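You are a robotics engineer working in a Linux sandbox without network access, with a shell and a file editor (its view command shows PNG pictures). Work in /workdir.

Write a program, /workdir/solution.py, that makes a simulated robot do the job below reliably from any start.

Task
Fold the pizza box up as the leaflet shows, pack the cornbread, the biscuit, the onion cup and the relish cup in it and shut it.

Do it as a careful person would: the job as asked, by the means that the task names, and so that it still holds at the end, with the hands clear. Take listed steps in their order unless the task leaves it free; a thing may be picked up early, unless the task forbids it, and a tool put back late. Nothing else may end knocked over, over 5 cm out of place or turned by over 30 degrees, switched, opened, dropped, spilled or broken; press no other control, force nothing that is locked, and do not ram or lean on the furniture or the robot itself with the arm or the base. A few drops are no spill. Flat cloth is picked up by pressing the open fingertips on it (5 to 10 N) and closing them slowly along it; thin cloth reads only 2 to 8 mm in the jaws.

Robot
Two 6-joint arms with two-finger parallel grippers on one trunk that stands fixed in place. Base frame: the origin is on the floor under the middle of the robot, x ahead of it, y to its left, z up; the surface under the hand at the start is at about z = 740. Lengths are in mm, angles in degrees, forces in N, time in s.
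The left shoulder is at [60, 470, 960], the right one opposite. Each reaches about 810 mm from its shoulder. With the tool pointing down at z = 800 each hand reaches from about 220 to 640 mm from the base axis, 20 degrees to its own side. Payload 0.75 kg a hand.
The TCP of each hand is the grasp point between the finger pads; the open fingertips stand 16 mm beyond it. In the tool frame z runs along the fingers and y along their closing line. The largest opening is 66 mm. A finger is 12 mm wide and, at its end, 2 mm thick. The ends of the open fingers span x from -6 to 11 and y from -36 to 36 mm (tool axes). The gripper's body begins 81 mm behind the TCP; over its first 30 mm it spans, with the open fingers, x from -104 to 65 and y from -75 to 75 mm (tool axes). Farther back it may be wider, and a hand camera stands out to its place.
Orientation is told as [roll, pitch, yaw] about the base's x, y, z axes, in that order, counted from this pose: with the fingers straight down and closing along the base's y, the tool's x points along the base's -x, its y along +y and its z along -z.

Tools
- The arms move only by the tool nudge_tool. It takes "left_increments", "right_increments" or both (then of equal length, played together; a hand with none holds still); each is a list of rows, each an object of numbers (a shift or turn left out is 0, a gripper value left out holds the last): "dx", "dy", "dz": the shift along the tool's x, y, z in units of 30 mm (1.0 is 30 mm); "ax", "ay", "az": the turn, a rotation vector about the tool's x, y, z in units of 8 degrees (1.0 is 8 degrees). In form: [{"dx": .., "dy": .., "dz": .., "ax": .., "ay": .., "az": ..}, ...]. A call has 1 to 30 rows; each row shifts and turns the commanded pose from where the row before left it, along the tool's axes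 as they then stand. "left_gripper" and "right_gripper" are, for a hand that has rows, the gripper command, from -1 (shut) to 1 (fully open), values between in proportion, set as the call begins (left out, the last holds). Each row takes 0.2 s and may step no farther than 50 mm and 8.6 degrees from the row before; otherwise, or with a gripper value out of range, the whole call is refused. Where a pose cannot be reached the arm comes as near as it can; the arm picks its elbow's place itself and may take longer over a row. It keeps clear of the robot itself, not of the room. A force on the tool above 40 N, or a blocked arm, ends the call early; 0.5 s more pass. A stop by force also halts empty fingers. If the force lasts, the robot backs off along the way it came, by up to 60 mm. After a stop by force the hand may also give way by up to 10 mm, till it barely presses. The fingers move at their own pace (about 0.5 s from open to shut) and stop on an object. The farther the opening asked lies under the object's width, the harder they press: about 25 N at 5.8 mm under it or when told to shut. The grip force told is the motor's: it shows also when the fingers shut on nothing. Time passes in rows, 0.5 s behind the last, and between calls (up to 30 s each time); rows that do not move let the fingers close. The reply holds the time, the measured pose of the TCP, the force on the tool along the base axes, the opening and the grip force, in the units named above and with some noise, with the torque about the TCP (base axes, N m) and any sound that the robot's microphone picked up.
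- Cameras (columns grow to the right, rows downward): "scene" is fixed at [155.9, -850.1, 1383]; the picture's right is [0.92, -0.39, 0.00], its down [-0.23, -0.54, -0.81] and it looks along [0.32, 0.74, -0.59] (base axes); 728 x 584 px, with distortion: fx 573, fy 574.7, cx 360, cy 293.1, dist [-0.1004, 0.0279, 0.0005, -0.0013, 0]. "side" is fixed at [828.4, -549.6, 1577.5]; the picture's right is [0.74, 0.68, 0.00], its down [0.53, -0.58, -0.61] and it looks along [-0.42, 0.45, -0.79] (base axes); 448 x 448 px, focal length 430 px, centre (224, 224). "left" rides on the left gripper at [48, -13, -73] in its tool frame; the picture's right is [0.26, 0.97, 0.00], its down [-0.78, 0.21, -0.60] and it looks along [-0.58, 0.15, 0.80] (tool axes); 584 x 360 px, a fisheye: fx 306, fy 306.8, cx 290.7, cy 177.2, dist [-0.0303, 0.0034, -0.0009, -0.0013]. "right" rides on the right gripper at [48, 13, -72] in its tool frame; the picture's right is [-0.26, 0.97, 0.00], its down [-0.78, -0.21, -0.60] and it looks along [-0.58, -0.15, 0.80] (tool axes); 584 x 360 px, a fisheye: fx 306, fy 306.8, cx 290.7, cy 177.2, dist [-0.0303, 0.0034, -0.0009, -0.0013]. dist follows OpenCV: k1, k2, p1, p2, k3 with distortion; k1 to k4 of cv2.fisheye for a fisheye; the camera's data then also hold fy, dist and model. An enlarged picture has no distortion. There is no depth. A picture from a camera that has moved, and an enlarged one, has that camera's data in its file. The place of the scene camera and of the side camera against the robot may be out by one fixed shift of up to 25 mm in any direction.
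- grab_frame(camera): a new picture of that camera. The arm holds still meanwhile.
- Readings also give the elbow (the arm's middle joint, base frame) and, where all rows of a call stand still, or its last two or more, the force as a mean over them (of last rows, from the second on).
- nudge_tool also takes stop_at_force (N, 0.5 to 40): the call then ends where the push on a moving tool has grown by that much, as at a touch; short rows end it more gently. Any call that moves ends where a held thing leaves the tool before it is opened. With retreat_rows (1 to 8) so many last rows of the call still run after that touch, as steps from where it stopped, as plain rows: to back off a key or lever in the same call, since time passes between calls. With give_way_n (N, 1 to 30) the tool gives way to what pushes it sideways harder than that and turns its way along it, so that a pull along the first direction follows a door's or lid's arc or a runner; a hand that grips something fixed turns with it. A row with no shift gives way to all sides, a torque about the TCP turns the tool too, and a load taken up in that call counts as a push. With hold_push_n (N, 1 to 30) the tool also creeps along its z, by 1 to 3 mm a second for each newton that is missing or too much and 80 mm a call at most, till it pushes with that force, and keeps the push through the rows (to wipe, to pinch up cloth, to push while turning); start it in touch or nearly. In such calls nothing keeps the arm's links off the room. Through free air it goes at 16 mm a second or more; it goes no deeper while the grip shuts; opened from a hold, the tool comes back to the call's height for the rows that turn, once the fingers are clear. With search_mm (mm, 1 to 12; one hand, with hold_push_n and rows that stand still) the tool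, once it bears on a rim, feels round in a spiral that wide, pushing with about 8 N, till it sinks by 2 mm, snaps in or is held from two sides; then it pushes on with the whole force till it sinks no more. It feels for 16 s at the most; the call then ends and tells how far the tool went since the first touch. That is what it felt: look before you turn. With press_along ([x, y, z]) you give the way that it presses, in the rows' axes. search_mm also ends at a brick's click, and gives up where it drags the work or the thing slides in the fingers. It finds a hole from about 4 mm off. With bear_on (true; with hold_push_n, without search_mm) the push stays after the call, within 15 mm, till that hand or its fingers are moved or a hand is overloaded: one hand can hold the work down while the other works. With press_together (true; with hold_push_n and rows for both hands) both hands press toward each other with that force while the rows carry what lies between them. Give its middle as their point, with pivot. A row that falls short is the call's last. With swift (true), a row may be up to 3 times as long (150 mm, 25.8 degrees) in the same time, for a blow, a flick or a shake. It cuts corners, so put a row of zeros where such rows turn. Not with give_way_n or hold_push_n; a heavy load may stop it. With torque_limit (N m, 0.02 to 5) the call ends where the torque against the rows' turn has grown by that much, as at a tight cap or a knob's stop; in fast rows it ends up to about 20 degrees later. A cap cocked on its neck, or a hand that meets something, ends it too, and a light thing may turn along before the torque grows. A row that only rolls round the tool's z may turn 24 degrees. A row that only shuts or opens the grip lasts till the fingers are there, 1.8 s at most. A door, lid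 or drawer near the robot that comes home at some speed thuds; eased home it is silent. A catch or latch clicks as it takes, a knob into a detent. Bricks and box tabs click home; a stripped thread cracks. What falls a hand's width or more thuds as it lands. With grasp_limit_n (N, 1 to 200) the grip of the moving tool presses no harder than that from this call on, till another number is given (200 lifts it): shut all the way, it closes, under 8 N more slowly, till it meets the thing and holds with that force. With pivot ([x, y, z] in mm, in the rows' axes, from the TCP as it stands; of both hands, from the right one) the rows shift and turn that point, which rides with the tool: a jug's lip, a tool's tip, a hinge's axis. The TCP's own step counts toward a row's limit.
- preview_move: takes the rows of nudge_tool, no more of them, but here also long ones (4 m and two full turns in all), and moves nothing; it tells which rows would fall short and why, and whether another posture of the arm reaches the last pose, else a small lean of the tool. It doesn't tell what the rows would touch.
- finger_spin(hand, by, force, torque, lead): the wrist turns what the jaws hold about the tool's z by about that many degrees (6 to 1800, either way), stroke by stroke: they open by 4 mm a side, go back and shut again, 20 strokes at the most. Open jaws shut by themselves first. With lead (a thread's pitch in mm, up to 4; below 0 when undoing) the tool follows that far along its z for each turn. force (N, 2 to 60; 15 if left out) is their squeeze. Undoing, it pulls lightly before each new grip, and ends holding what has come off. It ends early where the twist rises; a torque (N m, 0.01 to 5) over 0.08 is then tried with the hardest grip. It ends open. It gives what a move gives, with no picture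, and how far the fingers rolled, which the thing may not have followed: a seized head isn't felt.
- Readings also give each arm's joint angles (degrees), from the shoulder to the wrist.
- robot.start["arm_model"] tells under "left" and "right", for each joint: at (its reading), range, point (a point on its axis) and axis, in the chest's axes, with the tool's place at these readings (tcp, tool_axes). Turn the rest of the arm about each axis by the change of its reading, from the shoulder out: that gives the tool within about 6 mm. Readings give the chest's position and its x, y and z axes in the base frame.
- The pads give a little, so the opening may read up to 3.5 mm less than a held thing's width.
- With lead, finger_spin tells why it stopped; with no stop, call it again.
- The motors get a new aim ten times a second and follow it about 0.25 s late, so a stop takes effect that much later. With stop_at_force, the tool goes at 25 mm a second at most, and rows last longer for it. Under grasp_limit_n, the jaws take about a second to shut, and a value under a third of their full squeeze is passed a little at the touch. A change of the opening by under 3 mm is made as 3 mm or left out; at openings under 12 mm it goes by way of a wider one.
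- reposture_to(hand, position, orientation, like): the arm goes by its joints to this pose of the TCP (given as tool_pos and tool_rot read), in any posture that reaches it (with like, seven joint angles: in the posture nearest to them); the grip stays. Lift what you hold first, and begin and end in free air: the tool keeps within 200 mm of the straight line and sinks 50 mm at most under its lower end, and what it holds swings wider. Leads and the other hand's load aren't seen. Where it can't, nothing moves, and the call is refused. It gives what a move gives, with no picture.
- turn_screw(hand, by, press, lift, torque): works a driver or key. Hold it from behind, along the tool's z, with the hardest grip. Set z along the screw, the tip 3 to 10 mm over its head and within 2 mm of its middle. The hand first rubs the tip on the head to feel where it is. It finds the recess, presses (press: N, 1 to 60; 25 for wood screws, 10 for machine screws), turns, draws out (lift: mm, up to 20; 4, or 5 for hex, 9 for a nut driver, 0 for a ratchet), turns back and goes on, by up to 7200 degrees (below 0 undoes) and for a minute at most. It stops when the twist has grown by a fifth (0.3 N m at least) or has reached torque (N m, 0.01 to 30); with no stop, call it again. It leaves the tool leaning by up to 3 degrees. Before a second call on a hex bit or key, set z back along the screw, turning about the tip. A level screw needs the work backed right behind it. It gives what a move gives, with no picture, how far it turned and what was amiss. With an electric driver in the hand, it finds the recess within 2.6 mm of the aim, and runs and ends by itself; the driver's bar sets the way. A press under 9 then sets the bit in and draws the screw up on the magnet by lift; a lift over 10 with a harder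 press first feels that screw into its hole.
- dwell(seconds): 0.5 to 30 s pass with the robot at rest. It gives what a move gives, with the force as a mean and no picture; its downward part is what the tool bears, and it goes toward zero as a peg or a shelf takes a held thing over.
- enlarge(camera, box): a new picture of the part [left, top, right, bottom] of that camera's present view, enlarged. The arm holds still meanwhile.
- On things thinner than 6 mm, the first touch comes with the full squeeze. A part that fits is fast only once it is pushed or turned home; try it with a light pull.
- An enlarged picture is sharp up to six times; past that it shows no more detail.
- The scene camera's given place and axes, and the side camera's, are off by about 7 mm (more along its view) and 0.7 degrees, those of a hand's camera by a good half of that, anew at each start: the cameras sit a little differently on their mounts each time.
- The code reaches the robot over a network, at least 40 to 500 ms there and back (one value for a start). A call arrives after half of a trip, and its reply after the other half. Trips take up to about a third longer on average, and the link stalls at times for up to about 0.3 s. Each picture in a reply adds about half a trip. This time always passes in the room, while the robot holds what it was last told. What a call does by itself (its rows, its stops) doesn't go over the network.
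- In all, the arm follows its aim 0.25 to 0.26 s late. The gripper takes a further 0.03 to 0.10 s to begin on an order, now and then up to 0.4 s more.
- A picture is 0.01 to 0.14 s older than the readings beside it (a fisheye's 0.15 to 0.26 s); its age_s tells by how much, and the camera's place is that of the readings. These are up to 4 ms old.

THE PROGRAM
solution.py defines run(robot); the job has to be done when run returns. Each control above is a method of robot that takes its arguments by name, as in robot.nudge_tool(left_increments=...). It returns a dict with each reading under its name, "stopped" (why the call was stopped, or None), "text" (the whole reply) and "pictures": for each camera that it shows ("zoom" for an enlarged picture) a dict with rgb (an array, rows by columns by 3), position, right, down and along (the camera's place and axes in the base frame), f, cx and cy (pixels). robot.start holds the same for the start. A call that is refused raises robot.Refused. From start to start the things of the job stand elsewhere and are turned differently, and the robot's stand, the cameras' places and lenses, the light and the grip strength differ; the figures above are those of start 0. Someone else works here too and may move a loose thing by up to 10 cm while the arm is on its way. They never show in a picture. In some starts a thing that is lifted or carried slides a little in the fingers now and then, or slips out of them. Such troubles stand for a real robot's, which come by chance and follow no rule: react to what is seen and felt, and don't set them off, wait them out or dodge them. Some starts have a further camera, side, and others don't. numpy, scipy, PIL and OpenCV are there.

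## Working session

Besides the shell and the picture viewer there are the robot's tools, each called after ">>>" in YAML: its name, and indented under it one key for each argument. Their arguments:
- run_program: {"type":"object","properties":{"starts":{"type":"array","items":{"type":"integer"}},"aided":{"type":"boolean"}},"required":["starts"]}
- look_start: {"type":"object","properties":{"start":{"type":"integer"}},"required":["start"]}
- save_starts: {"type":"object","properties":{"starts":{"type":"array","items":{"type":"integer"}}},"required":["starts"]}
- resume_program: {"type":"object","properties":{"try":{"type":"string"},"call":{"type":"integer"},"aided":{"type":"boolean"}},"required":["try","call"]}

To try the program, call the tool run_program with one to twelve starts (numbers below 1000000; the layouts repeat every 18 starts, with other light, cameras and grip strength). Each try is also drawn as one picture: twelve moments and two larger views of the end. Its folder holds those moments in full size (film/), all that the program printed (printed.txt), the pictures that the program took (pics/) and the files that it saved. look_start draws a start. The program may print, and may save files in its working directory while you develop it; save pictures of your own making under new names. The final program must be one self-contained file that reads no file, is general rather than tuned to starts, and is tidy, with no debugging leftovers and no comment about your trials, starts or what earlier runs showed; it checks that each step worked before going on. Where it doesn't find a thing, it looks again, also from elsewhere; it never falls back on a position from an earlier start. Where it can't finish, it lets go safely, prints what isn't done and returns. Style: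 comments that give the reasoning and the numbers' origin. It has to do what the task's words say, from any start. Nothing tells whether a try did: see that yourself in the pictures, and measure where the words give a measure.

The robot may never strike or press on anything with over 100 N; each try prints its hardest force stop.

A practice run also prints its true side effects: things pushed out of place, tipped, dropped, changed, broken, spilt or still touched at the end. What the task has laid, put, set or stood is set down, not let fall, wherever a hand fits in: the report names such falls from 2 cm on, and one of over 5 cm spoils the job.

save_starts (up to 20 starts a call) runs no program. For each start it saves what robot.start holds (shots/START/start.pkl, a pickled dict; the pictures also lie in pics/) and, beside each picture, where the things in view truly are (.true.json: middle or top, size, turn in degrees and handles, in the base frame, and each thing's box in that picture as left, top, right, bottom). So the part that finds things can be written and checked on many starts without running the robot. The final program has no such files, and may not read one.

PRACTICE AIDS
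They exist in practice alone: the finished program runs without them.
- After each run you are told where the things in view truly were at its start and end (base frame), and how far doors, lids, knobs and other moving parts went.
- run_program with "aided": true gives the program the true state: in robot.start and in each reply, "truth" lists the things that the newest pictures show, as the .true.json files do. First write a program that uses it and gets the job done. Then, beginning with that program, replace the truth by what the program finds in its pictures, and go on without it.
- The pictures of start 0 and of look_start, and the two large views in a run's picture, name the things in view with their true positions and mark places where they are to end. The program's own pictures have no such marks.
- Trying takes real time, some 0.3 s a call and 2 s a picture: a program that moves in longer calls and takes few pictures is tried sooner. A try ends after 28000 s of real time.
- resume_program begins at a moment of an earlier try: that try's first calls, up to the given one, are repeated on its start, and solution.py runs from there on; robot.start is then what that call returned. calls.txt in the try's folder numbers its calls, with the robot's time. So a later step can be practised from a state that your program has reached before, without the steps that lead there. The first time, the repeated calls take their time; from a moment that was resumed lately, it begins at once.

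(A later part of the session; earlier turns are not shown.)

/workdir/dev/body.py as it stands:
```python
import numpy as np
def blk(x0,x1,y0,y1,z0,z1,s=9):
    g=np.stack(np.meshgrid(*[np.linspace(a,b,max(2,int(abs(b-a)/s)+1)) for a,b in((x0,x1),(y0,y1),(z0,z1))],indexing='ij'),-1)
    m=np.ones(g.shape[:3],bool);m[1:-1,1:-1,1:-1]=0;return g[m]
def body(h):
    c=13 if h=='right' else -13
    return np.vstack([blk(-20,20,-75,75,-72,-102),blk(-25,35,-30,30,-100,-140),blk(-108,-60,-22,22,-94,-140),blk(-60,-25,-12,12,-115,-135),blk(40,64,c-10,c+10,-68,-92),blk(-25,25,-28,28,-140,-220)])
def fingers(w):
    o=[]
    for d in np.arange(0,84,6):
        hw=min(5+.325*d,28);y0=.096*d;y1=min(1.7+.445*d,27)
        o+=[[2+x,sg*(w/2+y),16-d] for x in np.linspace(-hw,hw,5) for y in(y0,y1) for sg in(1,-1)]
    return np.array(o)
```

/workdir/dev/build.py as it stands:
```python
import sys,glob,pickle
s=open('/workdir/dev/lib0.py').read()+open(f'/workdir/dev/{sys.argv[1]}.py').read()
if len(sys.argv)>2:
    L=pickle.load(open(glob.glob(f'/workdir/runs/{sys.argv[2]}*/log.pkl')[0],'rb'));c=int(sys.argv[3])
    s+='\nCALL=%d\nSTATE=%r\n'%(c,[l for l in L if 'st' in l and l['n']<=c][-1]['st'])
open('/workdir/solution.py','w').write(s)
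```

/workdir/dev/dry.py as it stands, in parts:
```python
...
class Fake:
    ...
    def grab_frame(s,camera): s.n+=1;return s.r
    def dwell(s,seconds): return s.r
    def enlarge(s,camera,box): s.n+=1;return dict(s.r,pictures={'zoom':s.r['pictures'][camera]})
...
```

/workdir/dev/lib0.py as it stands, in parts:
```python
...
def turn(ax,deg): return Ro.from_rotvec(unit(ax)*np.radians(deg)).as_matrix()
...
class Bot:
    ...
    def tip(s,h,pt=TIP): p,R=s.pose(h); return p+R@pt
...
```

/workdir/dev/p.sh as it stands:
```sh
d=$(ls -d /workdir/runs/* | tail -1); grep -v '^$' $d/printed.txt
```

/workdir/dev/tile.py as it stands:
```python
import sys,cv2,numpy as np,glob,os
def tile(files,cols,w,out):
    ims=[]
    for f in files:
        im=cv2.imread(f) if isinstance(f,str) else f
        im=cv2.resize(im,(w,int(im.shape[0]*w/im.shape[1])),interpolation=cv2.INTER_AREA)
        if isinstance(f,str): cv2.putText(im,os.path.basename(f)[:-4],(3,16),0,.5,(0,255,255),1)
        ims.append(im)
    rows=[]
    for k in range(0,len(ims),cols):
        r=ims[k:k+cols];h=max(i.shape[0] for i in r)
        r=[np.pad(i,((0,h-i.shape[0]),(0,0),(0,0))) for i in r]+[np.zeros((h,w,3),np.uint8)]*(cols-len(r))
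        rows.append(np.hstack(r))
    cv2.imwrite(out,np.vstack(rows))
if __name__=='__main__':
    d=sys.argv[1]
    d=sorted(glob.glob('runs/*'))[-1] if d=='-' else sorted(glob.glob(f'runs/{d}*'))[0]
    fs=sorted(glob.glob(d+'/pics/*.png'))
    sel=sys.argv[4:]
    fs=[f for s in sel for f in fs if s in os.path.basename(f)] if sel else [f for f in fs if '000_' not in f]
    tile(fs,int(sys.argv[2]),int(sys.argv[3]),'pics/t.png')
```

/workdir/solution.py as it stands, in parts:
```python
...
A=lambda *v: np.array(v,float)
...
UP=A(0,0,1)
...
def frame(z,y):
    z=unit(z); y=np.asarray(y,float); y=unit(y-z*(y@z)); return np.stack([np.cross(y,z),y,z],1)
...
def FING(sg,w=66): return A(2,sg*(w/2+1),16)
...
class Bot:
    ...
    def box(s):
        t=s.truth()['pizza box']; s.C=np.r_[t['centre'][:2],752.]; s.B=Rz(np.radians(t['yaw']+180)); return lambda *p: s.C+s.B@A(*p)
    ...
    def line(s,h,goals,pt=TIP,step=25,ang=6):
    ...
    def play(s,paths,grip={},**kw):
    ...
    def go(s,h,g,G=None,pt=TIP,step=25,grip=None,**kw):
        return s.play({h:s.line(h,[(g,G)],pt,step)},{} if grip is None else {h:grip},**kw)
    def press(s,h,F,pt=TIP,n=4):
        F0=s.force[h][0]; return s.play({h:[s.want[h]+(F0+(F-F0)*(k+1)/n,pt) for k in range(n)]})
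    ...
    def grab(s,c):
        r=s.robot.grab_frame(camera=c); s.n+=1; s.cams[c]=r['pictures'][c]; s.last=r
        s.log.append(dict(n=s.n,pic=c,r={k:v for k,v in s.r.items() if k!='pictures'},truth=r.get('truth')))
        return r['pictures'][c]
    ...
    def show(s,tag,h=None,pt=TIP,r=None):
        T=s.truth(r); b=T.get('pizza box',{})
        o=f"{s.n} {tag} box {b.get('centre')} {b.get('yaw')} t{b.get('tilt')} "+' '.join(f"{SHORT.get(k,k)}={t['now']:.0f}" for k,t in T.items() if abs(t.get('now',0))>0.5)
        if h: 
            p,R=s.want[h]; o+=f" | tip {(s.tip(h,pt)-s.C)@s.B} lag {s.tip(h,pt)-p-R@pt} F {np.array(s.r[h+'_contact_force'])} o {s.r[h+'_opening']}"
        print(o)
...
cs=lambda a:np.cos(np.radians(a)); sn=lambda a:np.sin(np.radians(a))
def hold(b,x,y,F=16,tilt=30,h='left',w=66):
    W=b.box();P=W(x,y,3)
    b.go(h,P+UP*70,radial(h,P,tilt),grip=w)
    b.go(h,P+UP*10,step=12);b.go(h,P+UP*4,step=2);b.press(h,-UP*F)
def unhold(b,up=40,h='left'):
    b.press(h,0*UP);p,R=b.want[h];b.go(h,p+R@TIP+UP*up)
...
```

```bash
cd /workdir && sh dev/p.sh; python3 dev/tile.py - 3 420
```

```text
4 drag box [422.0, -153.0, 753.0] -180.0 t0  | tip [-42.  -85.    4.2] lag [ 3.1 -4.9  0.2] F [9.  3.3 4.5] o 66.0
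5 drag box [405.0, -153.0, 753.0] 180.0 t0  | tip [-64.  -84.6   4.2] lag [ 3.  -5.   0.2] F [9.4 2.9 4.5] o 66.0
6 drag box [401.0, -153.0, 753.0] 180.0 t0  | tip [-68.5 -84.4   4.2] lag [ 3.6 -4.8  0.2] F [9.8 3.6 5.5] o 66.0
12 touch box [399.0, -152.0, 754.0] 180.0 t0  | tip [-137.8   71.4    3.6] lag [ 0.2  1.4 -1.4] F [-0.1 -0.4  4. ] o 0.0
14 seesaw box [399.0, -153.0, 760.0] 180.0 t1 ns=-8 bw=-1 | tip [-137.3   70.5    0.6] lag [0.7 0.5 2.6] F [-0.5  0.5 13.2] o 0.0
15 under box [398.0, -153.0, 760.0] 180.0 t1 nfe=1 ns=-9 bw=-1 | tip [128.4 -61.4  18.1] lag [-1.6 -1.4 -3.9] F [12.5  2.8 -4.5] o 66.0
18 pinch box [397.0, -153.0, 769.0] 180.0 t6 nfe=1 ns=-9 bw=-1 | tip [ 97.3 -61.1  33.4] lag [-2.  -1.1 -3.3] F [11.3  1.3 -4.5] o 0.0
22 released box [399.0, -153.0, 754.0] 180.0 t0 nfe=1 ns=-1 | tip [ 97.2 -61.2  33.9] lag [-2.1 -1.2 -2.8] F [10.4  2.4 -4.2] o 0.0
pt [31.1 -7.4 37.1]
23 90 box [399.0, -153.0, 754.0] 180.0 t0 nfe=1 ns=-1 | tip [ 89.4 -53.4  36.6] lag [-3.1 -2.1 -3.3] F [10.6  3.  -4.8] o 0.0
  LIMIT right [  21.1   42.1  106.8  107.    29.2 -178.4]
  !! 24 None ['right hand out of reach, approached as far as the arm can: row 6 (row 6: joint 6 at its end (1 is at the shoulder); short by 17.0 mm and 5.0 degrees)'] None
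24 abort box [399.0, -153.0, 754.0] 180.0 t0 nfe=1 ns=-1
```

View /workdir/pics/t.png

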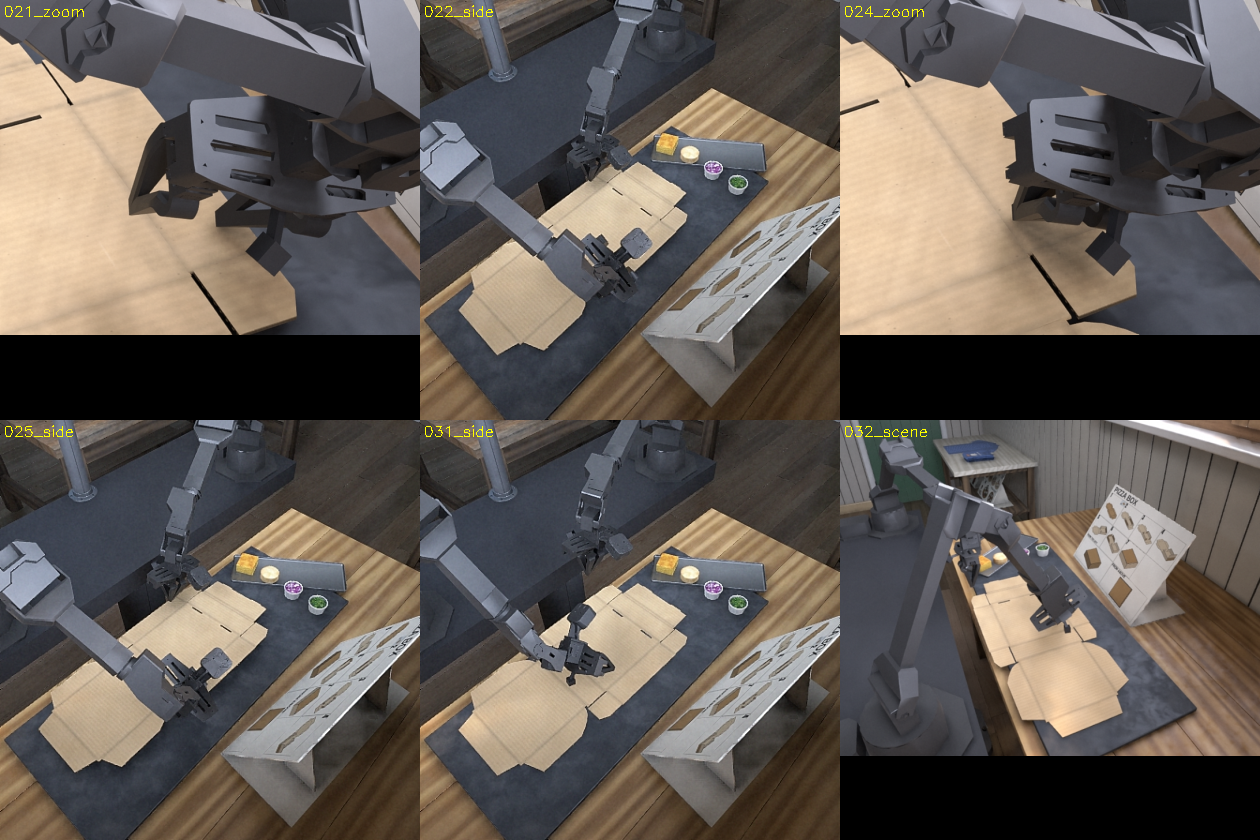

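```bash
cd /workdir && grep -v '^$' runs/014*/printed.txt | tail -14 | cut -c1-190
```

```text
43 off box [408.0, -156.0, 753.0] 178.0 t0 
53 under box [411.0, -160.0, 753.0] 178.0 t0  | tip [-140.3  -70.   -10.3] lag [-6.3  0.2 -2.3] F [-7.2 -5.   2. ] o 66.0
54 50 box [412.0, -160.0, 755.0] 178.0 t1 fw=1 ns=36 ffe=1 bw=-1 | tip [-130.9  -70.1   24.8] lag [-8.8  0.2 -3.8] F [ -4.2  -1.3 -10.3] o 66.0
55 10 box [412.0, -160.0, 753.0] 178.0 t0 fw=1 ns=15 ffe=1 | tip [-137.9  -71.8   -3.1] lag [-2.7 -1.7 -2.8] F [1.1 0.5 4. ] o 66.0
56 105 box [415.0, -160.0, 753.0] 180.0 t0 fw=1 ns=82 ffe=1 | tip [-92.1 -70.3  37.8] lag [-9.1  0.  -4.7] F [-11.5  -7.6   1.6] o 66.0
57 40 box [415.0, -160.0, 753.0] 180.0 t0 fw=1 ns=40 ffe=1 | tip [-127.7  -73.3   20.3] lag [-0.7 -3.3 -1.9] F [1.2 1.6 3.7] o 66.0
58 105 box [415.0, -159.0, 753.0] 180.0 t0 fw=1 ns=82 ffe=1 | tip [-92.3 -67.8  40.2] lag [-9.2  2.5 -2.3] F [-11.4  -7.1   3.8] o 66.0
59 40 box [416.0, -159.0, 753.0] 180.0 t0 fw=1 ns=50 ffe=1 | tip [-128.5  -72.3   21.2] lag [-1.5 -2.2 -1. ] F [2.5 1.  3.5] o 66.0
60 125 box [416.0, -159.0, 753.0] 180.0 t0 fw=1 ns=104 ffe=1 | tip [-77.2 -67.9  36.1] lag [-8.4  2.4  0. ] F [-9.  -4.4  5.9] o 66.0
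61 60 box [416.0, -159.0, 753.0] -180.0 t0 fw=1 ns=54 ffe=1 | tip [-117.   -68.8   35.9] lag [-0.9  1.2  1.8] F [1.6 0.9 2. ] o 66.0
62 145 box [416.0, -159.0, 753.0] -180.0 t0 nbe=-1 ns=135 ffe=1 nfe=-1 | tip [-63.2 -65.7  25. ] lag [-5.9  4.5 -0.2] F [-9.6 -5.1  8.2] o 66.0
63 70 box [416.0, -159.0, 753.0] -180.0 t0 nbe=-1 ns=68 ffe=1 nfe=-1 | tip [-111.2  -71.4   39. ] lag [-1.8 -1.3  0.4] F [ 5.   5.5 -2.4] o 66.0
64 160 box [416.0, -159.0, 753.0] -180.0 t0 nbe=-16 ns=144 ffe=1 nfe=-16 | tip [-58.  -68.1  22.3] lag [-6.8  2.1  7.3] F [-17.1 -10.   27.9] o 66.0
65 80 box [416.0, -159.0, 753.0] -180.0 t0 nbe=-8 ns=74 ffe=1 nfe=-8 | tip [-104.   -70.9   42.1] lag [-2.  -0.8  0.2] F [ 6.3  5.7 -2.2] o 66.0
```

```bash
cd /workdir
cat > dev/e7.py <<'E'
def main(b):
    W=b.box();h='right'
    b.go(h,W(0,-80,80),frame(-UP,A(0,1,0)));b.go(h,W(0,-80,4),step=10);b.press(h,-UP*10);b.go(h,W(-62,-80,4),step=6);b.show('drag',h)
    unhold(b,60,h);b.grab('scene')
    W=b.box();f=FING(1);y=-60
    b.go(h,W(-152,y,60),frame(A(sn(20),0,-cs(20)),A(-1,0,0)),f)
    hold(b,30,60);W=b.box()
    b.go(h,W(-152,y,-8),pt=f,step=10);b.go(h,W(-132,y,-7),pt=f,step=5);b.show('under',h,f)
    arc=lambda a:(W(-91.5-42*cs(a)-3*sn(a),y,42*sn(a)-7*max(0,cs(a))),None)
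    last=0
    for a,t in ((135,0),(40,0),(135,5),(40,0),(135,30),(50,30),(135,60),(50,0),(135,120),(60,60)):
        b.play({h:b.line(h,[arc(x) for x in np.linspace(last,a,9)[1:]],f,10)});b.show(a,h,f)
        if t: dwell(b,t);b.show('dwell %d'%t,h,f)
        last=a
    b.go(h,W(-125,y,120),pt=f);unhold(b,100);b.grab('side');b.grab('scene')
E
python3 dev/build.py e7; python3 dev/dry.py 0 402 -150
```

```text
dry ok13 {'PLATFORM right'} 
14 {'PLATFORM right'} 
```

>>> run_program:
  starts: [0]
  aided: true

```text
start 0: the program ran to its end; ended at 370 s after 40 calls; force stops 0; side effects: none; picture: runs/017_start0/film.png
truly, at the start (base frame, mm): pizza box middle [452.0, -150.0, 753.0], turned -179.0 degrees; cornbread middle [334.0, 158.0, 770.0], turned -68.0 degrees; pizza box inside top [452.0, -151.0, 755.0], turned -179.0 degrees; biscuit middle [406.0, 170.0, 769.0], turned 103.0 degrees; onion cup middle [490.0, 164.0, 766.0], turned 91.0 degrees; relish cup middle [569.0, 165.0, 766.0], turned 91.0 degrees; sheet pan middle [435.0, 220.0, 757.0], turned 126.0 degrees; pizza box right side middle [334.0, -151.0, 753.0], turned to 0.0 degrees (shut 90.0, open 0.0); pizza box right front ear middle [333.0, -29.0, 753.0], turned to -0.0 degrees (shut 90.0, open 0.0); black packing board middle [453.0, -171.0, 746.0], turned -89.0 degrees; pizza box front wall middle [451.0, -26.0, 753.0], turned to -0.0 degrees (shut 90.0, open 0.0); pizza box right back ear middle [336.0, -274.0, 753.0], turned to 0.0 degrees (shut 90.0, open 0.0); pizza box inner wall middle [450.0, 33.0, 753.0], turned to 0.0 degrees (shut 90.0, open 0.0); pizza box wall top middle [451.0, 3.0, 753.0], turned to -0.0 degrees (shut 90.0, open 0.0); pizza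 box back wall middle [454.0, -273.0, 753.0], turned to -0.0 degrees (shut 90.0, open 0.0); pizza box left side middle [570.0, -148.0, 753.0], turned to 0.0 degrees (shut 90.0, open 0.0)
truly, at the end (base frame, mm): pizza box middle [417.0, -152.0, 753.0], turned -178.0 degrees; cornbread middle [334.0, 159.0, 770.0], turned -68.0 degrees; pizza box inside top [417.0, -153.0, 755.0], turned -178.0 degrees; biscuit middle [407.0, 170.0, 769.0], turned 103.0 degrees; onion cup middle [490.0, 165.0, 766.0], turned 91.0 degrees; relish cup middle [569.0, 165.0, 766.0], turned 91.0 degrees; pizza box front wall middle [411.0, -28.0, 754.0], turned to 0.0 degrees (shut 90.0, open 0.0); pizza box right side middle [318.0, -156.0, 779.0], turned to 73.9 degrees (shut 90.0, open 0.0); pizza box right back ear middle [323.0, -278.0, 779.0], turned to 0.0 degrees (shut 90.0, open 0.0); pizza box wall top middle [410.0, 2.0, 754.0], turned to -0.0 degrees (shut 90.0, open 0.0); black packing board middle [453.0, -171.0, 746.0], turned -89.0 degrees; pizza box left front ear middle [529.0, -24.0, 754.0], turned to 0.0 degrees (shut 90.0, open 0.0); pizza box right front ear middle [313.0, -33.0, 779.0], turned to 0.0 degrees (shut 90.0, open 0.0); pizza box left side middle [535.0, -147.0, 753.0], turned to 0.0 degrees (shut 90.0, open 0.0); pizza box inner wall middle [409.0, 31.0, 754.0], turned to -0.0 degrees (shut 90.0, open 0.0); pizza box back wall middle [422.0, -275.0, 753.0], turned to -0.0 degrees (shut 90.0, open 0.0)
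truly, parts that move: pizza box right side turns from 90 (shut) to 0 (open) degrees: 0 at the start, 0 to 125 on the way, 73.9 at the end; pizza box right front ear turns from 90 (shut) to 0 (open) degrees: -0 at the start, -0 to -0 on the way, 0 at the end; pizza box front wall turns from 90 (shut) to 0 (open) degrees: -0 at the start, -0 to 0.1 on the way, 0 at the end; pizza box right back ear turns from 90 (shut) to 0 (open) degrees: 0 at the start, 0 to 0 on the way, 0 at the end; pizza box inner wall turns from 90 (shut) to 0 (open) degrees: 0 at the start, 0 to 0 on the way, -0 at the end; pizza box wall top turns from 90 (shut) to 0 (open) degrees: -0 at the start, -0 to -0 on the way, -0 at the end; pizza box back wall turns from 90 (shut) to 0 (open) degrees: -0 at the start, -0 to -0 on the way, -0 at the end; pizza box left side turns from 90 (shut) to 0 (open) degrees: 0 at the start, 0 to 0 on the way, 0 at the end
```

```bash
cd /workdir && sh dev/p.sh
```

```text
4 drag box [410.0, -153.0, 753.0] 180.0 t0  | tip [-57.8 -84.9   4.1] lag [ 4.3 -4.9  0.1] F [8.7 2.8 4.8] o 66.0
14 under box [408.0, -153.0, 753.0] 179.0 t0  | tip [-141.3  -60.3   -7.8] lag [-9.3 -0.2 -0.8] F [-8.7 -6.1  4. ] o 66.0
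15 135 box [414.0, -152.0, 753.0] -178.0 t0 ns=115 | tip [-71.1 -56.1  29.7] lag [-7.1  4.  -0. ] F [-9.3 -4.5  7. ] o 66.0
16 40 box [414.0, -152.0, 753.0] -178.0 t0 ns=57 | tip [-126.7  -62.2   21.6] lag [-1.2 -2.1 -0.1] F [1.3 1.7 3.5] o 66.0
17 135 box [414.0, -152.0, 753.0] -178.0 t0 ns=119 | tip [-69.  -58.3  30. ] lag [-5.   1.8  0.3] F [-10.3  -5.    5.8] o 66.0
18 dwell 5 box [414.0, -152.0, 753.0] -178.0 t0 ns=121 | tip [-67.9 -58.2  29.7] lag [-3.9  1.8  0. ] F [-8.  -4.3  4.2] o 66.0
19 40 box [414.0, -152.0, 753.0] -178.0 t0 ns=70 | tip [-126.1  -61.2   21.3] lag [-0.5 -1.2 -0.4] F [2.5 2.1 3.3] o 66.0
20 135 box [414.0, -152.0, 753.0] -178.0 t0 ns=117 | tip [-70.9 -57.5  28.7] lag [-6.9  2.6 -1. ] F [-9.1 -4.6  4.7] o 66.0
21 dwell 30 box [415.0, -151.0, 753.0] -178.0 t0 ns=120 | tip [-68.7 -57.1  27.8] lag [-4.7  2.9 -1.9] F [-5.4 -1.7  4.1] o 66.0
22 50 box [415.0, -151.0, 753.0] -178.0 t0 ns=71 | tip [-120.9  -61.8   26.4] lag [-0.2 -1.8 -1.3] F [1.8 1.4 3.2] o 66.0
23 dwell 30 box [414.0, -151.0, 753.0] -178.0 t0 ns=71 | tip [-123.4  -63.5   23.4] lag [-2.7 -3.5 -4.3] F [ 0.  -0.5  1.1] o 66.0
24 135 box [414.0, -151.0, 753.0] -178.0 t0 ns=121 | tip [-67.5 -56.7  29.3] lag [-3.5  3.4 -0.4] F [-8.5 -4.7  5.8] o 66.0
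26 dwell 60 box [415.0, -151.0, 753.0] -178.0 t0 ns=125 | tip [-64.7 -56.3  28.2] lag [-0.7  3.7 -1.5] F [-3.6 -0.8  2.8] o 66.0
27 50 box [415.0, -151.0, 753.0] -178.0 t0 ns=74 | tip [-121.   -60.2   28. ] lag [-0.2 -0.2  0.3] F [1.7 0.7 3.1] o 66.0
28 135 box [415.0, -151.0, 753.0] -178.0 t0 ns=119 | tip [-67.7 -57.2  29.8] lag [-3.7  2.8  0.1] F [-8.4 -2.8  4. ] o 66.0
32 dwell 120 box [416.0, -150.0, 753.0] -178.0 t0 ns=122 | tip [-64.8 -56.8  28.8] lag [-0.8  3.2 -0.9] F [-1.9 -0.7  3.3] o 66.0
33 60 box [416.0, -150.0, 753.0] -178.0 t0 ns=74 | tip [-115.3  -60.    34.7] lag [-0.2  0.   1.9] F [2.9 2.  2.5] o 66.0
35 dwell 60 box [416.0, -150.0, 753.0] -178.0 t0 ns=74 | tip [-117.8  -61.9   32.2] lag [-2.7 -1.8 -0.7] F [0.5 0.4 1. ] o 66.0
```

```bash
cd /workdir
cat > dev/e8.py <<'E'
def main(b):
    W=b.box();h='right'
    b.go(h,W(0,-80,80),frame(-UP,Y));b.go(h,W(0,-80,4),step=10);b.press(h,-UP*10);b.go(h,W(-55,-80,4),step=6);b.show('drag',h)
    unhold(b,60,h);b.grab('scene')
    W=b.box();f=FING(-1);y=65;L='left'
    G=lambda r:turn(Y,-r)@frame(A(0,-sn(20),-cs(20)),X)
    b.go(h,W(102,-50,60),frame(A(-sn(10),0,-cs(10)),Y));b.go(h,W(102,-50,10),step=12);b.go(h,W(102,-50,4),step=2);b.press(h,-UP*18);b.show('pin',h)
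    b.go(L,W(-153,y,60),G(0),f)
    p,R=b.cmd[L]
    for x in (260,245,235,225,215,205):
        g=A(x,-80,760)-R@f;d=R.T@(g-p)/30
        print(x,b.robot.preview_move(left_increments=[dict(dx=d[0],dy=d[1],dz=d[2])])['text'][:300]);b.n+=1
    b.go(L,W(-153,y,-7),pt=f,step=10);b.go(L,W(-135,y,-7),pt=f,step=5);b.show('under',L,f)
    u=lambda a:A(-cs(a),0,sn(a))
    def arc(t):
        k=min(1,t/25);return W(*(A(91.5,y,1.5)+183*u(t)+(43.5-12*k)*u(1.23*t)+(8.5-7*k)*u(1.23*t-90))),G(np.interp(t,[4,12],[0,25]))
    for t0,t1 in((0,6),(6,20),(20,45),(45,62)):
        b.play({L:b.line(L,[arc(t) for t in np.arange(t0+1,t1+1,1+(t0>0))],f,10)});b.show(t1,L,f)
    b.grab('scene');b.grab('side');dwell(b,3);b.show('held',L,f)
    b.play({L:b.line(L,[arc(t) for t in np.arange(60,14,-5)],f,20)});b.show('back',L,f)
    b.go(L,b.tip(L,f)-X*50,G(10),f);b.go(L,b.tip(L,f)+UP*100,pt=f)
    b.press(h,0*UP);b.go(h,W(102,-50,25),step=2);b.go(h,W(102,-50,100));b.show('free');b.grab('scene');b.grab('side')
E
python3 dev/build.py e8; sed -i 's/    def dwell/    def preview_move(s,**k): return dict(text="")\n    def dwell/' dev/dry.py; python3 dev/dry.py 0 412 -150
```

```text
dry ok
```

>>> run_program:
  starts: [0]
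  aided: true

```text
start 0: the program ran to its end; ended at 53 s after 35 calls; force stops 0; side effects: none; picture: runs/018_start0/film.png
truly, at the start (base frame, mm): pizza box middle [452.0, -150.0, 753.0], turned -179.0 degrees; cornbread middle [334.0, 158.0, 770.0], turned -68.0 degrees; pizza box inside top [452.0, -151.0, 755.0], turned -179.0 degrees; biscuit middle [406.0, 170.0, 769.0], turned 103.0 degrees; onion cup middle [490.0, 164.0, 766.0], turned 91.0 degrees; relish cup middle [569.0, 165.0, 766.0], turned 91.0 degrees; sheet pan middle [435.0, 220.0, 757.0], turned 126.0 degrees; pizza box right side middle [334.0, -151.0, 753.0], turned to 0.0 degrees (shut 90.0, open 0.0); pizza box right front ear middle [333.0, -29.0, 753.0], turned to -0.0 degrees (shut 90.0, open 0.0); black packing board middle [453.0, -171.0, 746.0], turned -89.0 degrees; pizza box front wall middle [451.0, -26.0, 753.0], turned to -0.0 degrees (shut 90.0, open 0.0); pizza box right back ear middle [336.0, -274.0, 753.0], turned to 0.0 degrees (shut 90.0, open 0.0); pizza box inner wall middle [450.0, 33.0, 753.0], turned to 0.0 degrees (shut 90.0, open 0.0); pizza box wall top middle [451.0, 3.0, 753.0], turned to -0.0 degrees (shut 90.0, open 0.0); pizza box back wall middle [454.0, -273.0, 753.0], turned to -0.0 degrees (shut 90.0, open 0.0); pizza box left side middle [570.0, -148.0, 753.0], turned to 0.0 degrees (shut 90.0, open 0.0)
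truly, at the end (base frame, mm): pizza box middle [412.0, -154.0, 753.0], turned -180.0 degrees; cornbread middle [334.0, 158.0, 770.0], turned -68.0 degrees; pizza box inside top [413.0, -155.0, 755.0], turned -180.0 degrees; biscuit middle [406.0, 170.0, 769.0], turned 103.0 degrees; onion cup middle [490.0, 164.0, 766.0], turned 91.0 degrees; relish cup middle [569.0, 165.0, 766.0], turned 91.0 degrees; pizza box left side middle [531.0, -153.0, 753.0], turned to 0.0 degrees (shut 90.0, open 0.0); pizza box left back ear middle [531.0, -276.0, 754.0], turned to 0.0 degrees (shut 90.0, open 0.0); black packing board middle [453.0, -171.0, 746.0], turned -89.0 degrees; pizza box back wall middle [413.0, -277.0, 753.0], turned to -0.0 degrees (shut 90.0, open 0.0); pizza box right front ear middle [294.0, -31.0, 753.0], turned to 0.0 degrees (shut 90.0, open 0.0); pizza box right side middle [294.0, -154.0, 753.0], turned to -0.0 degrees (shut 90.0, open 0.0); pizza box left front ear middle [530.0, -31.0, 754.0], turned to 0.0 degrees (shut 90.0, open 0.0); pizza box left lid wing middle [521.0, -398.0, 754.0], turned to 0.0 degrees (shut 90.0, open 0.0); pizza box front wall middle [412.0, -30.0, 753.0], turned to 0.0 degrees (shut 90.0, open 0.0); pizza box wall top middle [412.0, 0.0, 753.0], turned to 0.0 degrees (shut 90.0, open 0.0)
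truly, parts that move: pizza box right side turns from 90 (shut) to 0 (open) degrees: 0 at the start, 0 to 0 on the way, -0 at the end; pizza box right front ear turns from 90 (shut) to 0 (open) degrees: -0 at the start, -0 to -0 on the way, 0 at the end; pizza box front wall turns from 90 (shut) to 0 (open) degrees: -0 at the start, -0 to -0 on the way, 0 at the end; pizza box right back ear turns from 90 (shut) to 0 (open) degrees: 0 at the start, 0 to 0 on the way, 0 at the end; pizza box inner wall turns from 90 (shut) to 0 (open) degrees: 0 at the start, 0 to 0 on the way, -0 at the end; pizza box wall top turns from 90 (shut) to 0 (open) degrees: -0 at the start, -0 to -0 on the way, 0 at the end; pizza box back wall turns from 90 (shut) to 0 (open) degrees: -0 at the start, -0 to -0 on the way, -0 at the end; pizza box left side turns from 90 (shut) to 0 (open) degrees: 0 at the start, 0 to 0 on the way, 0 at the end
```

```bash
cd /workdir && sh dev/p.sh; python3 dev/tile.py - 2 560
```

```text
4 drag box [414.0, -154.0, 753.0] 180.0 t0  | tip [-51.6 -85.4   4.2] lag [ 3.5 -5.3  0.2] F [8.8 3.2 4.5] o 65.9
11 pin box [412.0, -153.0, 753.0] -180.0 t0  | tip [100.8 -50.7   4.6] lag [-1.2 -0.7  0.6] F [-1.9  0.1 24.8] o 65.7
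260 every row is in reach
245 every row is in reach
235 every row is in reach
225 every row is in reach
215 every row is in reach
205 every row is in reach
20 under box [413.0, -153.0, 753.0] -180.0 t0  | tip [-146.2   54.7    5.7] lag [-11.2 -10.3  12.7] F [-9.4 12.9 11.2] o 65.2
21 6 box [413.0, -153.0, 753.0] -180.0 t0  | tip [-132.3   67.8   13.1] lag [-0.7  2.8 -6. ] F [  6.9 -13.6  -4.4] o 66.0
22 20 box [413.0, -153.0, 753.0] -180.0 t0  | tip [-118.1   65.2   67.9] lag [-3.8  0.2 -3.9] F [ 0.9 -3.4 -4.9] o 66.0
23 45 box [413.0, -153.0, 753.0] -180.0 t0  | tip [-58.4  64.2 154.3] lag [-1.4 -0.8 -1.7] F [-7.1 12.2 -0.9] o 66.0
24 62 box [413.0, -153.0, 753.0] -180.0 t0  | tip [ -7.1  64.8 190.8] lag [-3.8 -0.2 -2.5] F [-11.1  16.7  -3.5] o 66.0
27 held box [413.0, -153.0, 753.0] -180.0 t0  | tip [ -6.2  63.9 191.6] lag [-2.8 -1.1 -1.7] F [-8.5 13.2 -2.3] o 66.0
28 back box [413.0, -153.0, 753.0] -180.0 t0  | tip [-121.4   65.6   54.9] lag [-0.3  0.6 -1.3] F [ 1.4 -1.5  2.5] o 66.0
33 free box [412.0, -154.0, 753.0] -180.0 t0 
```

View /workdir/pics/t.png

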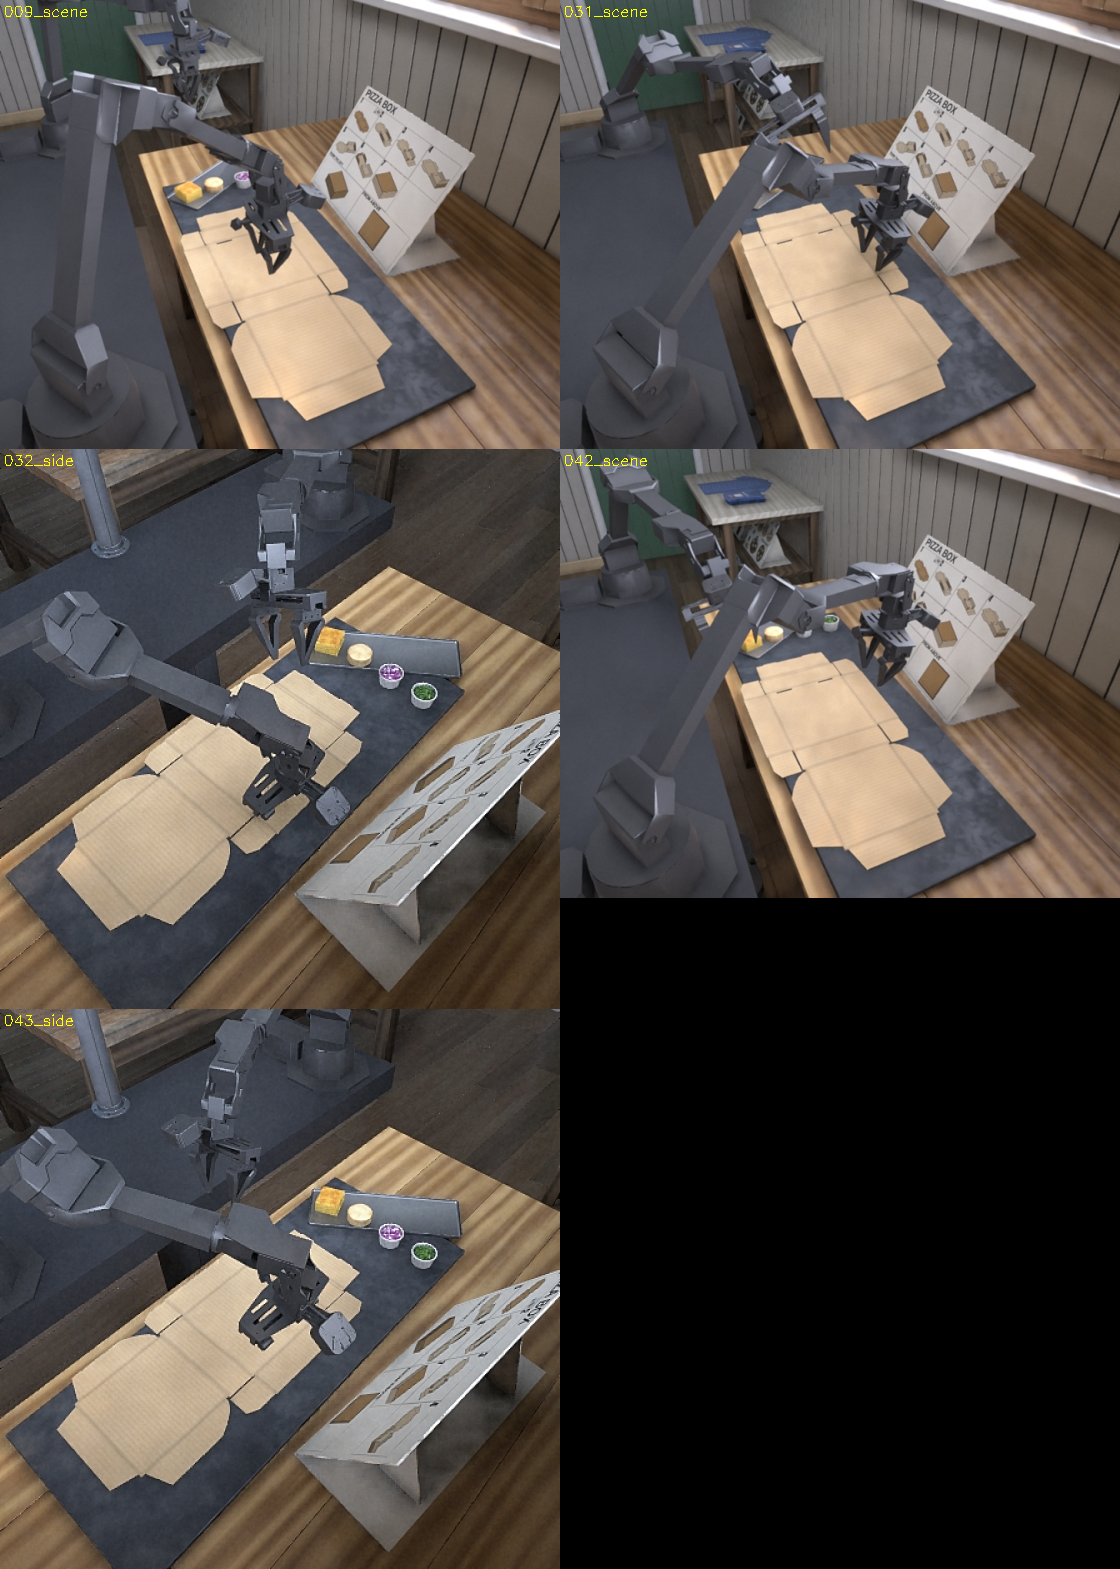

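```bash
cd /workdir && python3 - <<'E'
s=open('dev/e8.py').read()
s=s.replace("G(0),f)\n    p,R","G(11),f)\n    p,R").replace("[4,12],[0,25]","[4,12],[11,25]")
s=s.replace("""    for x in (260,245,235,225,215,205):
        g=A(x,-80,760)-R@f;d=R.T@(g-p)/30
        print(x,b.robot.preview_move(left_increments=[dict(dx=d[0],dy=d[1],dz=d[2])])['text'][:300]);b.n+=1""","""    for x,z,r in ((224,747,8),(224,744,10),(224,740,10),(224,744,20),(240,744,20),(255,744,20),(180,790,0),(150,820,0)):
        Q=turn(Y,-r)@frame(-UP,X);g=A(x,-40,z)-Q@f;d=R.T@(g-p)/30;a=np.degrees(Ro.from_matrix(R.T@Q).as_rotvec())/8
        print(x,z,r,b.robot.preview_move(left_increments=[dict(dx=d[0],dy=d[1],dz=d[2],ax=a[0],ay=a[1],az=a[2])])['text'][:260]);b.n+=1""")
open('dev/e8.py','w').write(s)
E
python3 dev/build.py e8; python3 dev/dry.py 0 412 -150
```

```text
dry ok
```

>>> run_program:
  starts: [0]
  aided: true

```text
start 0: the program ran to its end; ended at 54 s after 37 calls; force stops 0; side effects: none; picture: runs/019_start0/film.png
truly, at the start (base frame, mm): pizza box middle [452.0, -150.0, 753.0], turned -179.0 degrees; cornbread middle [334.0, 158.0, 770.0], turned -68.0 degrees; pizza box inside top [452.0, -151.0, 755.0], turned -179.0 degrees; biscuit middle [406.0, 170.0, 769.0], turned 103.0 degrees; onion cup middle [490.0, 164.0, 766.0], turned 91.0 degrees; relish cup middle [569.0, 165.0, 766.0], turned 91.0 degrees; sheet pan middle [435.0, 220.0, 757.0], turned 126.0 degrees; pizza box right side middle [334.0, -151.0, 753.0], turned to 0.0 degrees (shut 90.0, open 0.0); pizza box right front ear middle [333.0, -29.0, 753.0], turned to -0.0 degrees (shut 90.0, open 0.0); black packing board middle [453.0, -171.0, 746.0], turned -89.0 degrees; pizza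 box front wall middle [451.0, -26.0, 753.0], turned to -0.0 degrees (shut 90.0, open 0.0); pizza box right back ear middle [336.0, -274.0, 753.0], turned to 0.0 degrees (shut 90.0, open 0.0); pizza box inner wall middle [450.0, 33.0, 753.0], turned to 0.0 degrees (shut 90.0, open 0.0); pizza box wall top middle [451.0, 3.0, 753.0], turned to -0.0 degrees (shut 90.0, open 0.0); pizza box back wall middle [454.0, -273.0, 753.0], turned to -0.0 degrees (shut 90.0, open 0.0); pizza box left side middle [570.0, -148.0, 753.0], turned to 0.0 degrees (shut 90.0, open 0.0)
truly, at the end (base frame, mm): pizza box middle [415.0, -153.0, 753.0], turned 179.0 degrees; cornbread middle [334.0, 158.0, 770.0], turned -68.0 degrees; pizza box inside top [415.0, -154.0, 755.0], turned 179.0 degrees; biscuit middle [406.0, 170.0, 769.0], turned 103.0 degrees; onion cup middle [490.0, 164.0, 766.0], turned 91.0 degrees; relish cup middle [569.0, 165.0, 766.0], turned 91.0 degrees; pizza box left side middle [531.0, -154.0, 764.0], turned to 22.9 degrees (shut 90.0, open 0.0); pizza box left back ear middle [530.0, -276.0, 764.0], turned to 0.8 degrees (shut 90.0, open 0.0); black packing board middle [453.0, -171.0, 746.0], turned -89.0 degrees; pizza box back wall middle [414.0, -276.0, 757.0], turned to 7.0 degrees (shut 90.0, open 0.0); pizza box right front ear middle [299.0, -29.0, 754.0], turned to -0.0 degrees (shut 90.0, open 0.0); pizza box right side middle [297.0, -151.0, 754.0], turned to 1.1 degrees (shut 90.0, open 0.0); pizza box left front ear middle [533.0, -31.0, 764.0], turned to 0.0 degrees (shut 90.0, open 0.0); pizza box left lid wing middle [520.0, -398.0, 770.0], turned to 1.4 degrees (shut 90.0, open 0.0); pizza box front wall middle [417.0, -29.0, 754.0], turned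 to 0.8 degrees (shut 90.0, open 0.0); pizza box wall top middle [417.0, 1.0, 754.0], turned to -0.0 degrees (shut 90.0, open 0.0)
truly, parts that move: pizza box right side turns from 90 (shut) to 0 (open) degrees: 0 at the start, 0 to 10.4 on the way, 1.1 at the end; pizza box right front ear turns from 90 (shut) to 0 (open) degrees: -0 at the start, -0 to -0 on the way, -0 at the end; pizza box front wall turns from 90 (shut) to 0 (open) degrees: -0 at the start, -0 to 1.5 on the way, 0.8 at the end; pizza box right back ear turns from 90 (shut) to 0 (open) degrees: 0 at the start, 0 to 0 on the way, 0 at the end; pizza box inner wall turns from 90 (shut) to 0 (open) degrees: 0 at the start, 0 to 0 on the way, -0 at the end; pizza box wall top turns from 90 (shut) to 0 (open) degrees: -0 at the start, -0 to -0 on the way, -0 at the end; pizza box back wall turns from 90 (shut) to 0 (open) degrees: -0 at the start, -0 to 27.4 on the way, 7 at the end; pizza box left side turns from 90 (shut) to 0 (open) degrees: 0 at the start, 0 to 56.5 on the way, 22.9 at the end
```

```bash
cd /workdir && sh dev/p.sh; python3 dev/tile.py - 2 480 03 04
```

```text
4 drag box [415.0, -153.0, 753.0] 180.0 t0  | tip [-50.9 -85.2   4.2] lag [ 4.2 -5.1  0.2] F [9.1 3.  4.6] o 66.0
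11 pin box [414.0, -153.0, 753.0] 180.0 t0  | tip [100.8 -50.8   4.6] lag [-1.2 -0.8  0.6] F [-0.6  2.  24.6] o 65.8
224 747 8 left hand would fall short: row 1 (row 1: the arm would meet the robot's body; short by 10.0 mm and 2.0 degrees; no clear posture reaches the last pose from here; it does with the tool turned by [0.0, 15.0, 0.0] degrees about the base axes)
224 744 10 left hand would fall short: row 1 (row 1: the arm would meet the robot's body; short by 16.0 mm and 3.0 degrees; no clear posture reaches the last pose from here; it does with the tool turned by [0.0, 15.0, 0.0] degrees about the base axes)
224 740 10 left hand would fall short: row 1 (row 1: the arm would meet the robot's body; short by 21.0 mm and 4.0 degrees; no clear posture reaches the last pose from here; it does with the tool turned by [0.0, 15.0, 0.0] degrees about the base axes)
224 744 20 left hand would fall short: row 1 (row 1: the arm would meet the robot's body; short by 27.0 mm and 6.0 degrees; no clear posture reaches the last pose from here; it does with the tool turned by [0.0, 15.0, 0.0] degrees about the base axes)
240 744 20 left hand would fall short: row 1 (row 1: the arm would meet the robot's body; short by 22.0 mm and 5.0 degrees; no clear posture reaches the last pose from here; it does with the tool turned by [0.0, 15.0, 0.0] degrees about the base axes)
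255 744 20 every row is in reach
180 790 0 left hand would fall short: row 1 (row 1: the arm would meet the robot's body; short by 24.0 mm and 5.0 degrees; no clear posture reaches the last pose from here)
150 820 0 left hand would fall short: row 1 (row 1: the arm would meet the robot's body; short by 39.0 mm and 8.0 degrees; no clear posture reaches the last pose from here; it does with the tool turned by [0.0, 30.0, 0.0] degrees about the base axes)
22 under box [414.0, -153.0, 753.0] 180.0 t0  | tip [-142.8   62.3   -6.7] lag [-7.8 -2.7  0.3] F [-6.2 11.4  3.5] o 66.0
23 6 box [414.0, -153.0, 760.0] 180.0 t4 fs=4 ns=1 fbe=1 bw=1 | tip [-142.3   64.4   12. ] lag [-10.6  -0.6  -7.1] F [  4.3 -13.5  -5.1] o 66.0
24 20 box [418.0, -152.0, 778.0] 180.0 t16 fs=16 ns=4 fbe=1 bw=5 fw=1 | tip [-131.8   63.6   62. ] lag [-17.5  -1.4  -9.8] F [-3.7  0.4 -6. ] o 66.0
25 45 box [439.0, -153.0, 815.0] 180.0 t42 fs=42 ns=6 fbe=1 bw=14 fw=2 | tip [-72.4  58.6 152.1] lag [-15.4  -6.4  -3.8] F [-10.8  13.5  -1.6] o 66.0
26 62 box [456.0, -153.0, 830.0] 179.0 t56 fs=56 ns=10 fbe=1 bw=27 fw=2 fwg=6 | tip [-24.9  56.3 187.8] lag [-21.6  -8.7  -5.5] F [-15.4  19.   -4. ] o 66.0
29 held box [457.0, -153.0, 830.0] 179.0 t57 fs=56 ns=10 fbe=1 bw=27 fw=2 fwg=6 | tip [-22.8  55.3 188.3] lag [-19.4  -9.7  -5. ] F [-2.1 -3.9  3.5] o 66.0
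30 back box [420.0, -153.0, 784.0] 179.0 t19 fs=19 ns=1 fbe=1 bw=8 fw=2 | tip [-121.5   66.1   53.2] lag [-0.4  1.1 -3.1] F [0.6 1.8 2.8] o 66.0
35 free box [415.0, -153.0, 753.0] 179.0 t0 fs=23 fbe=1 bw=7 ns=1 fwg=1 fw=1
```

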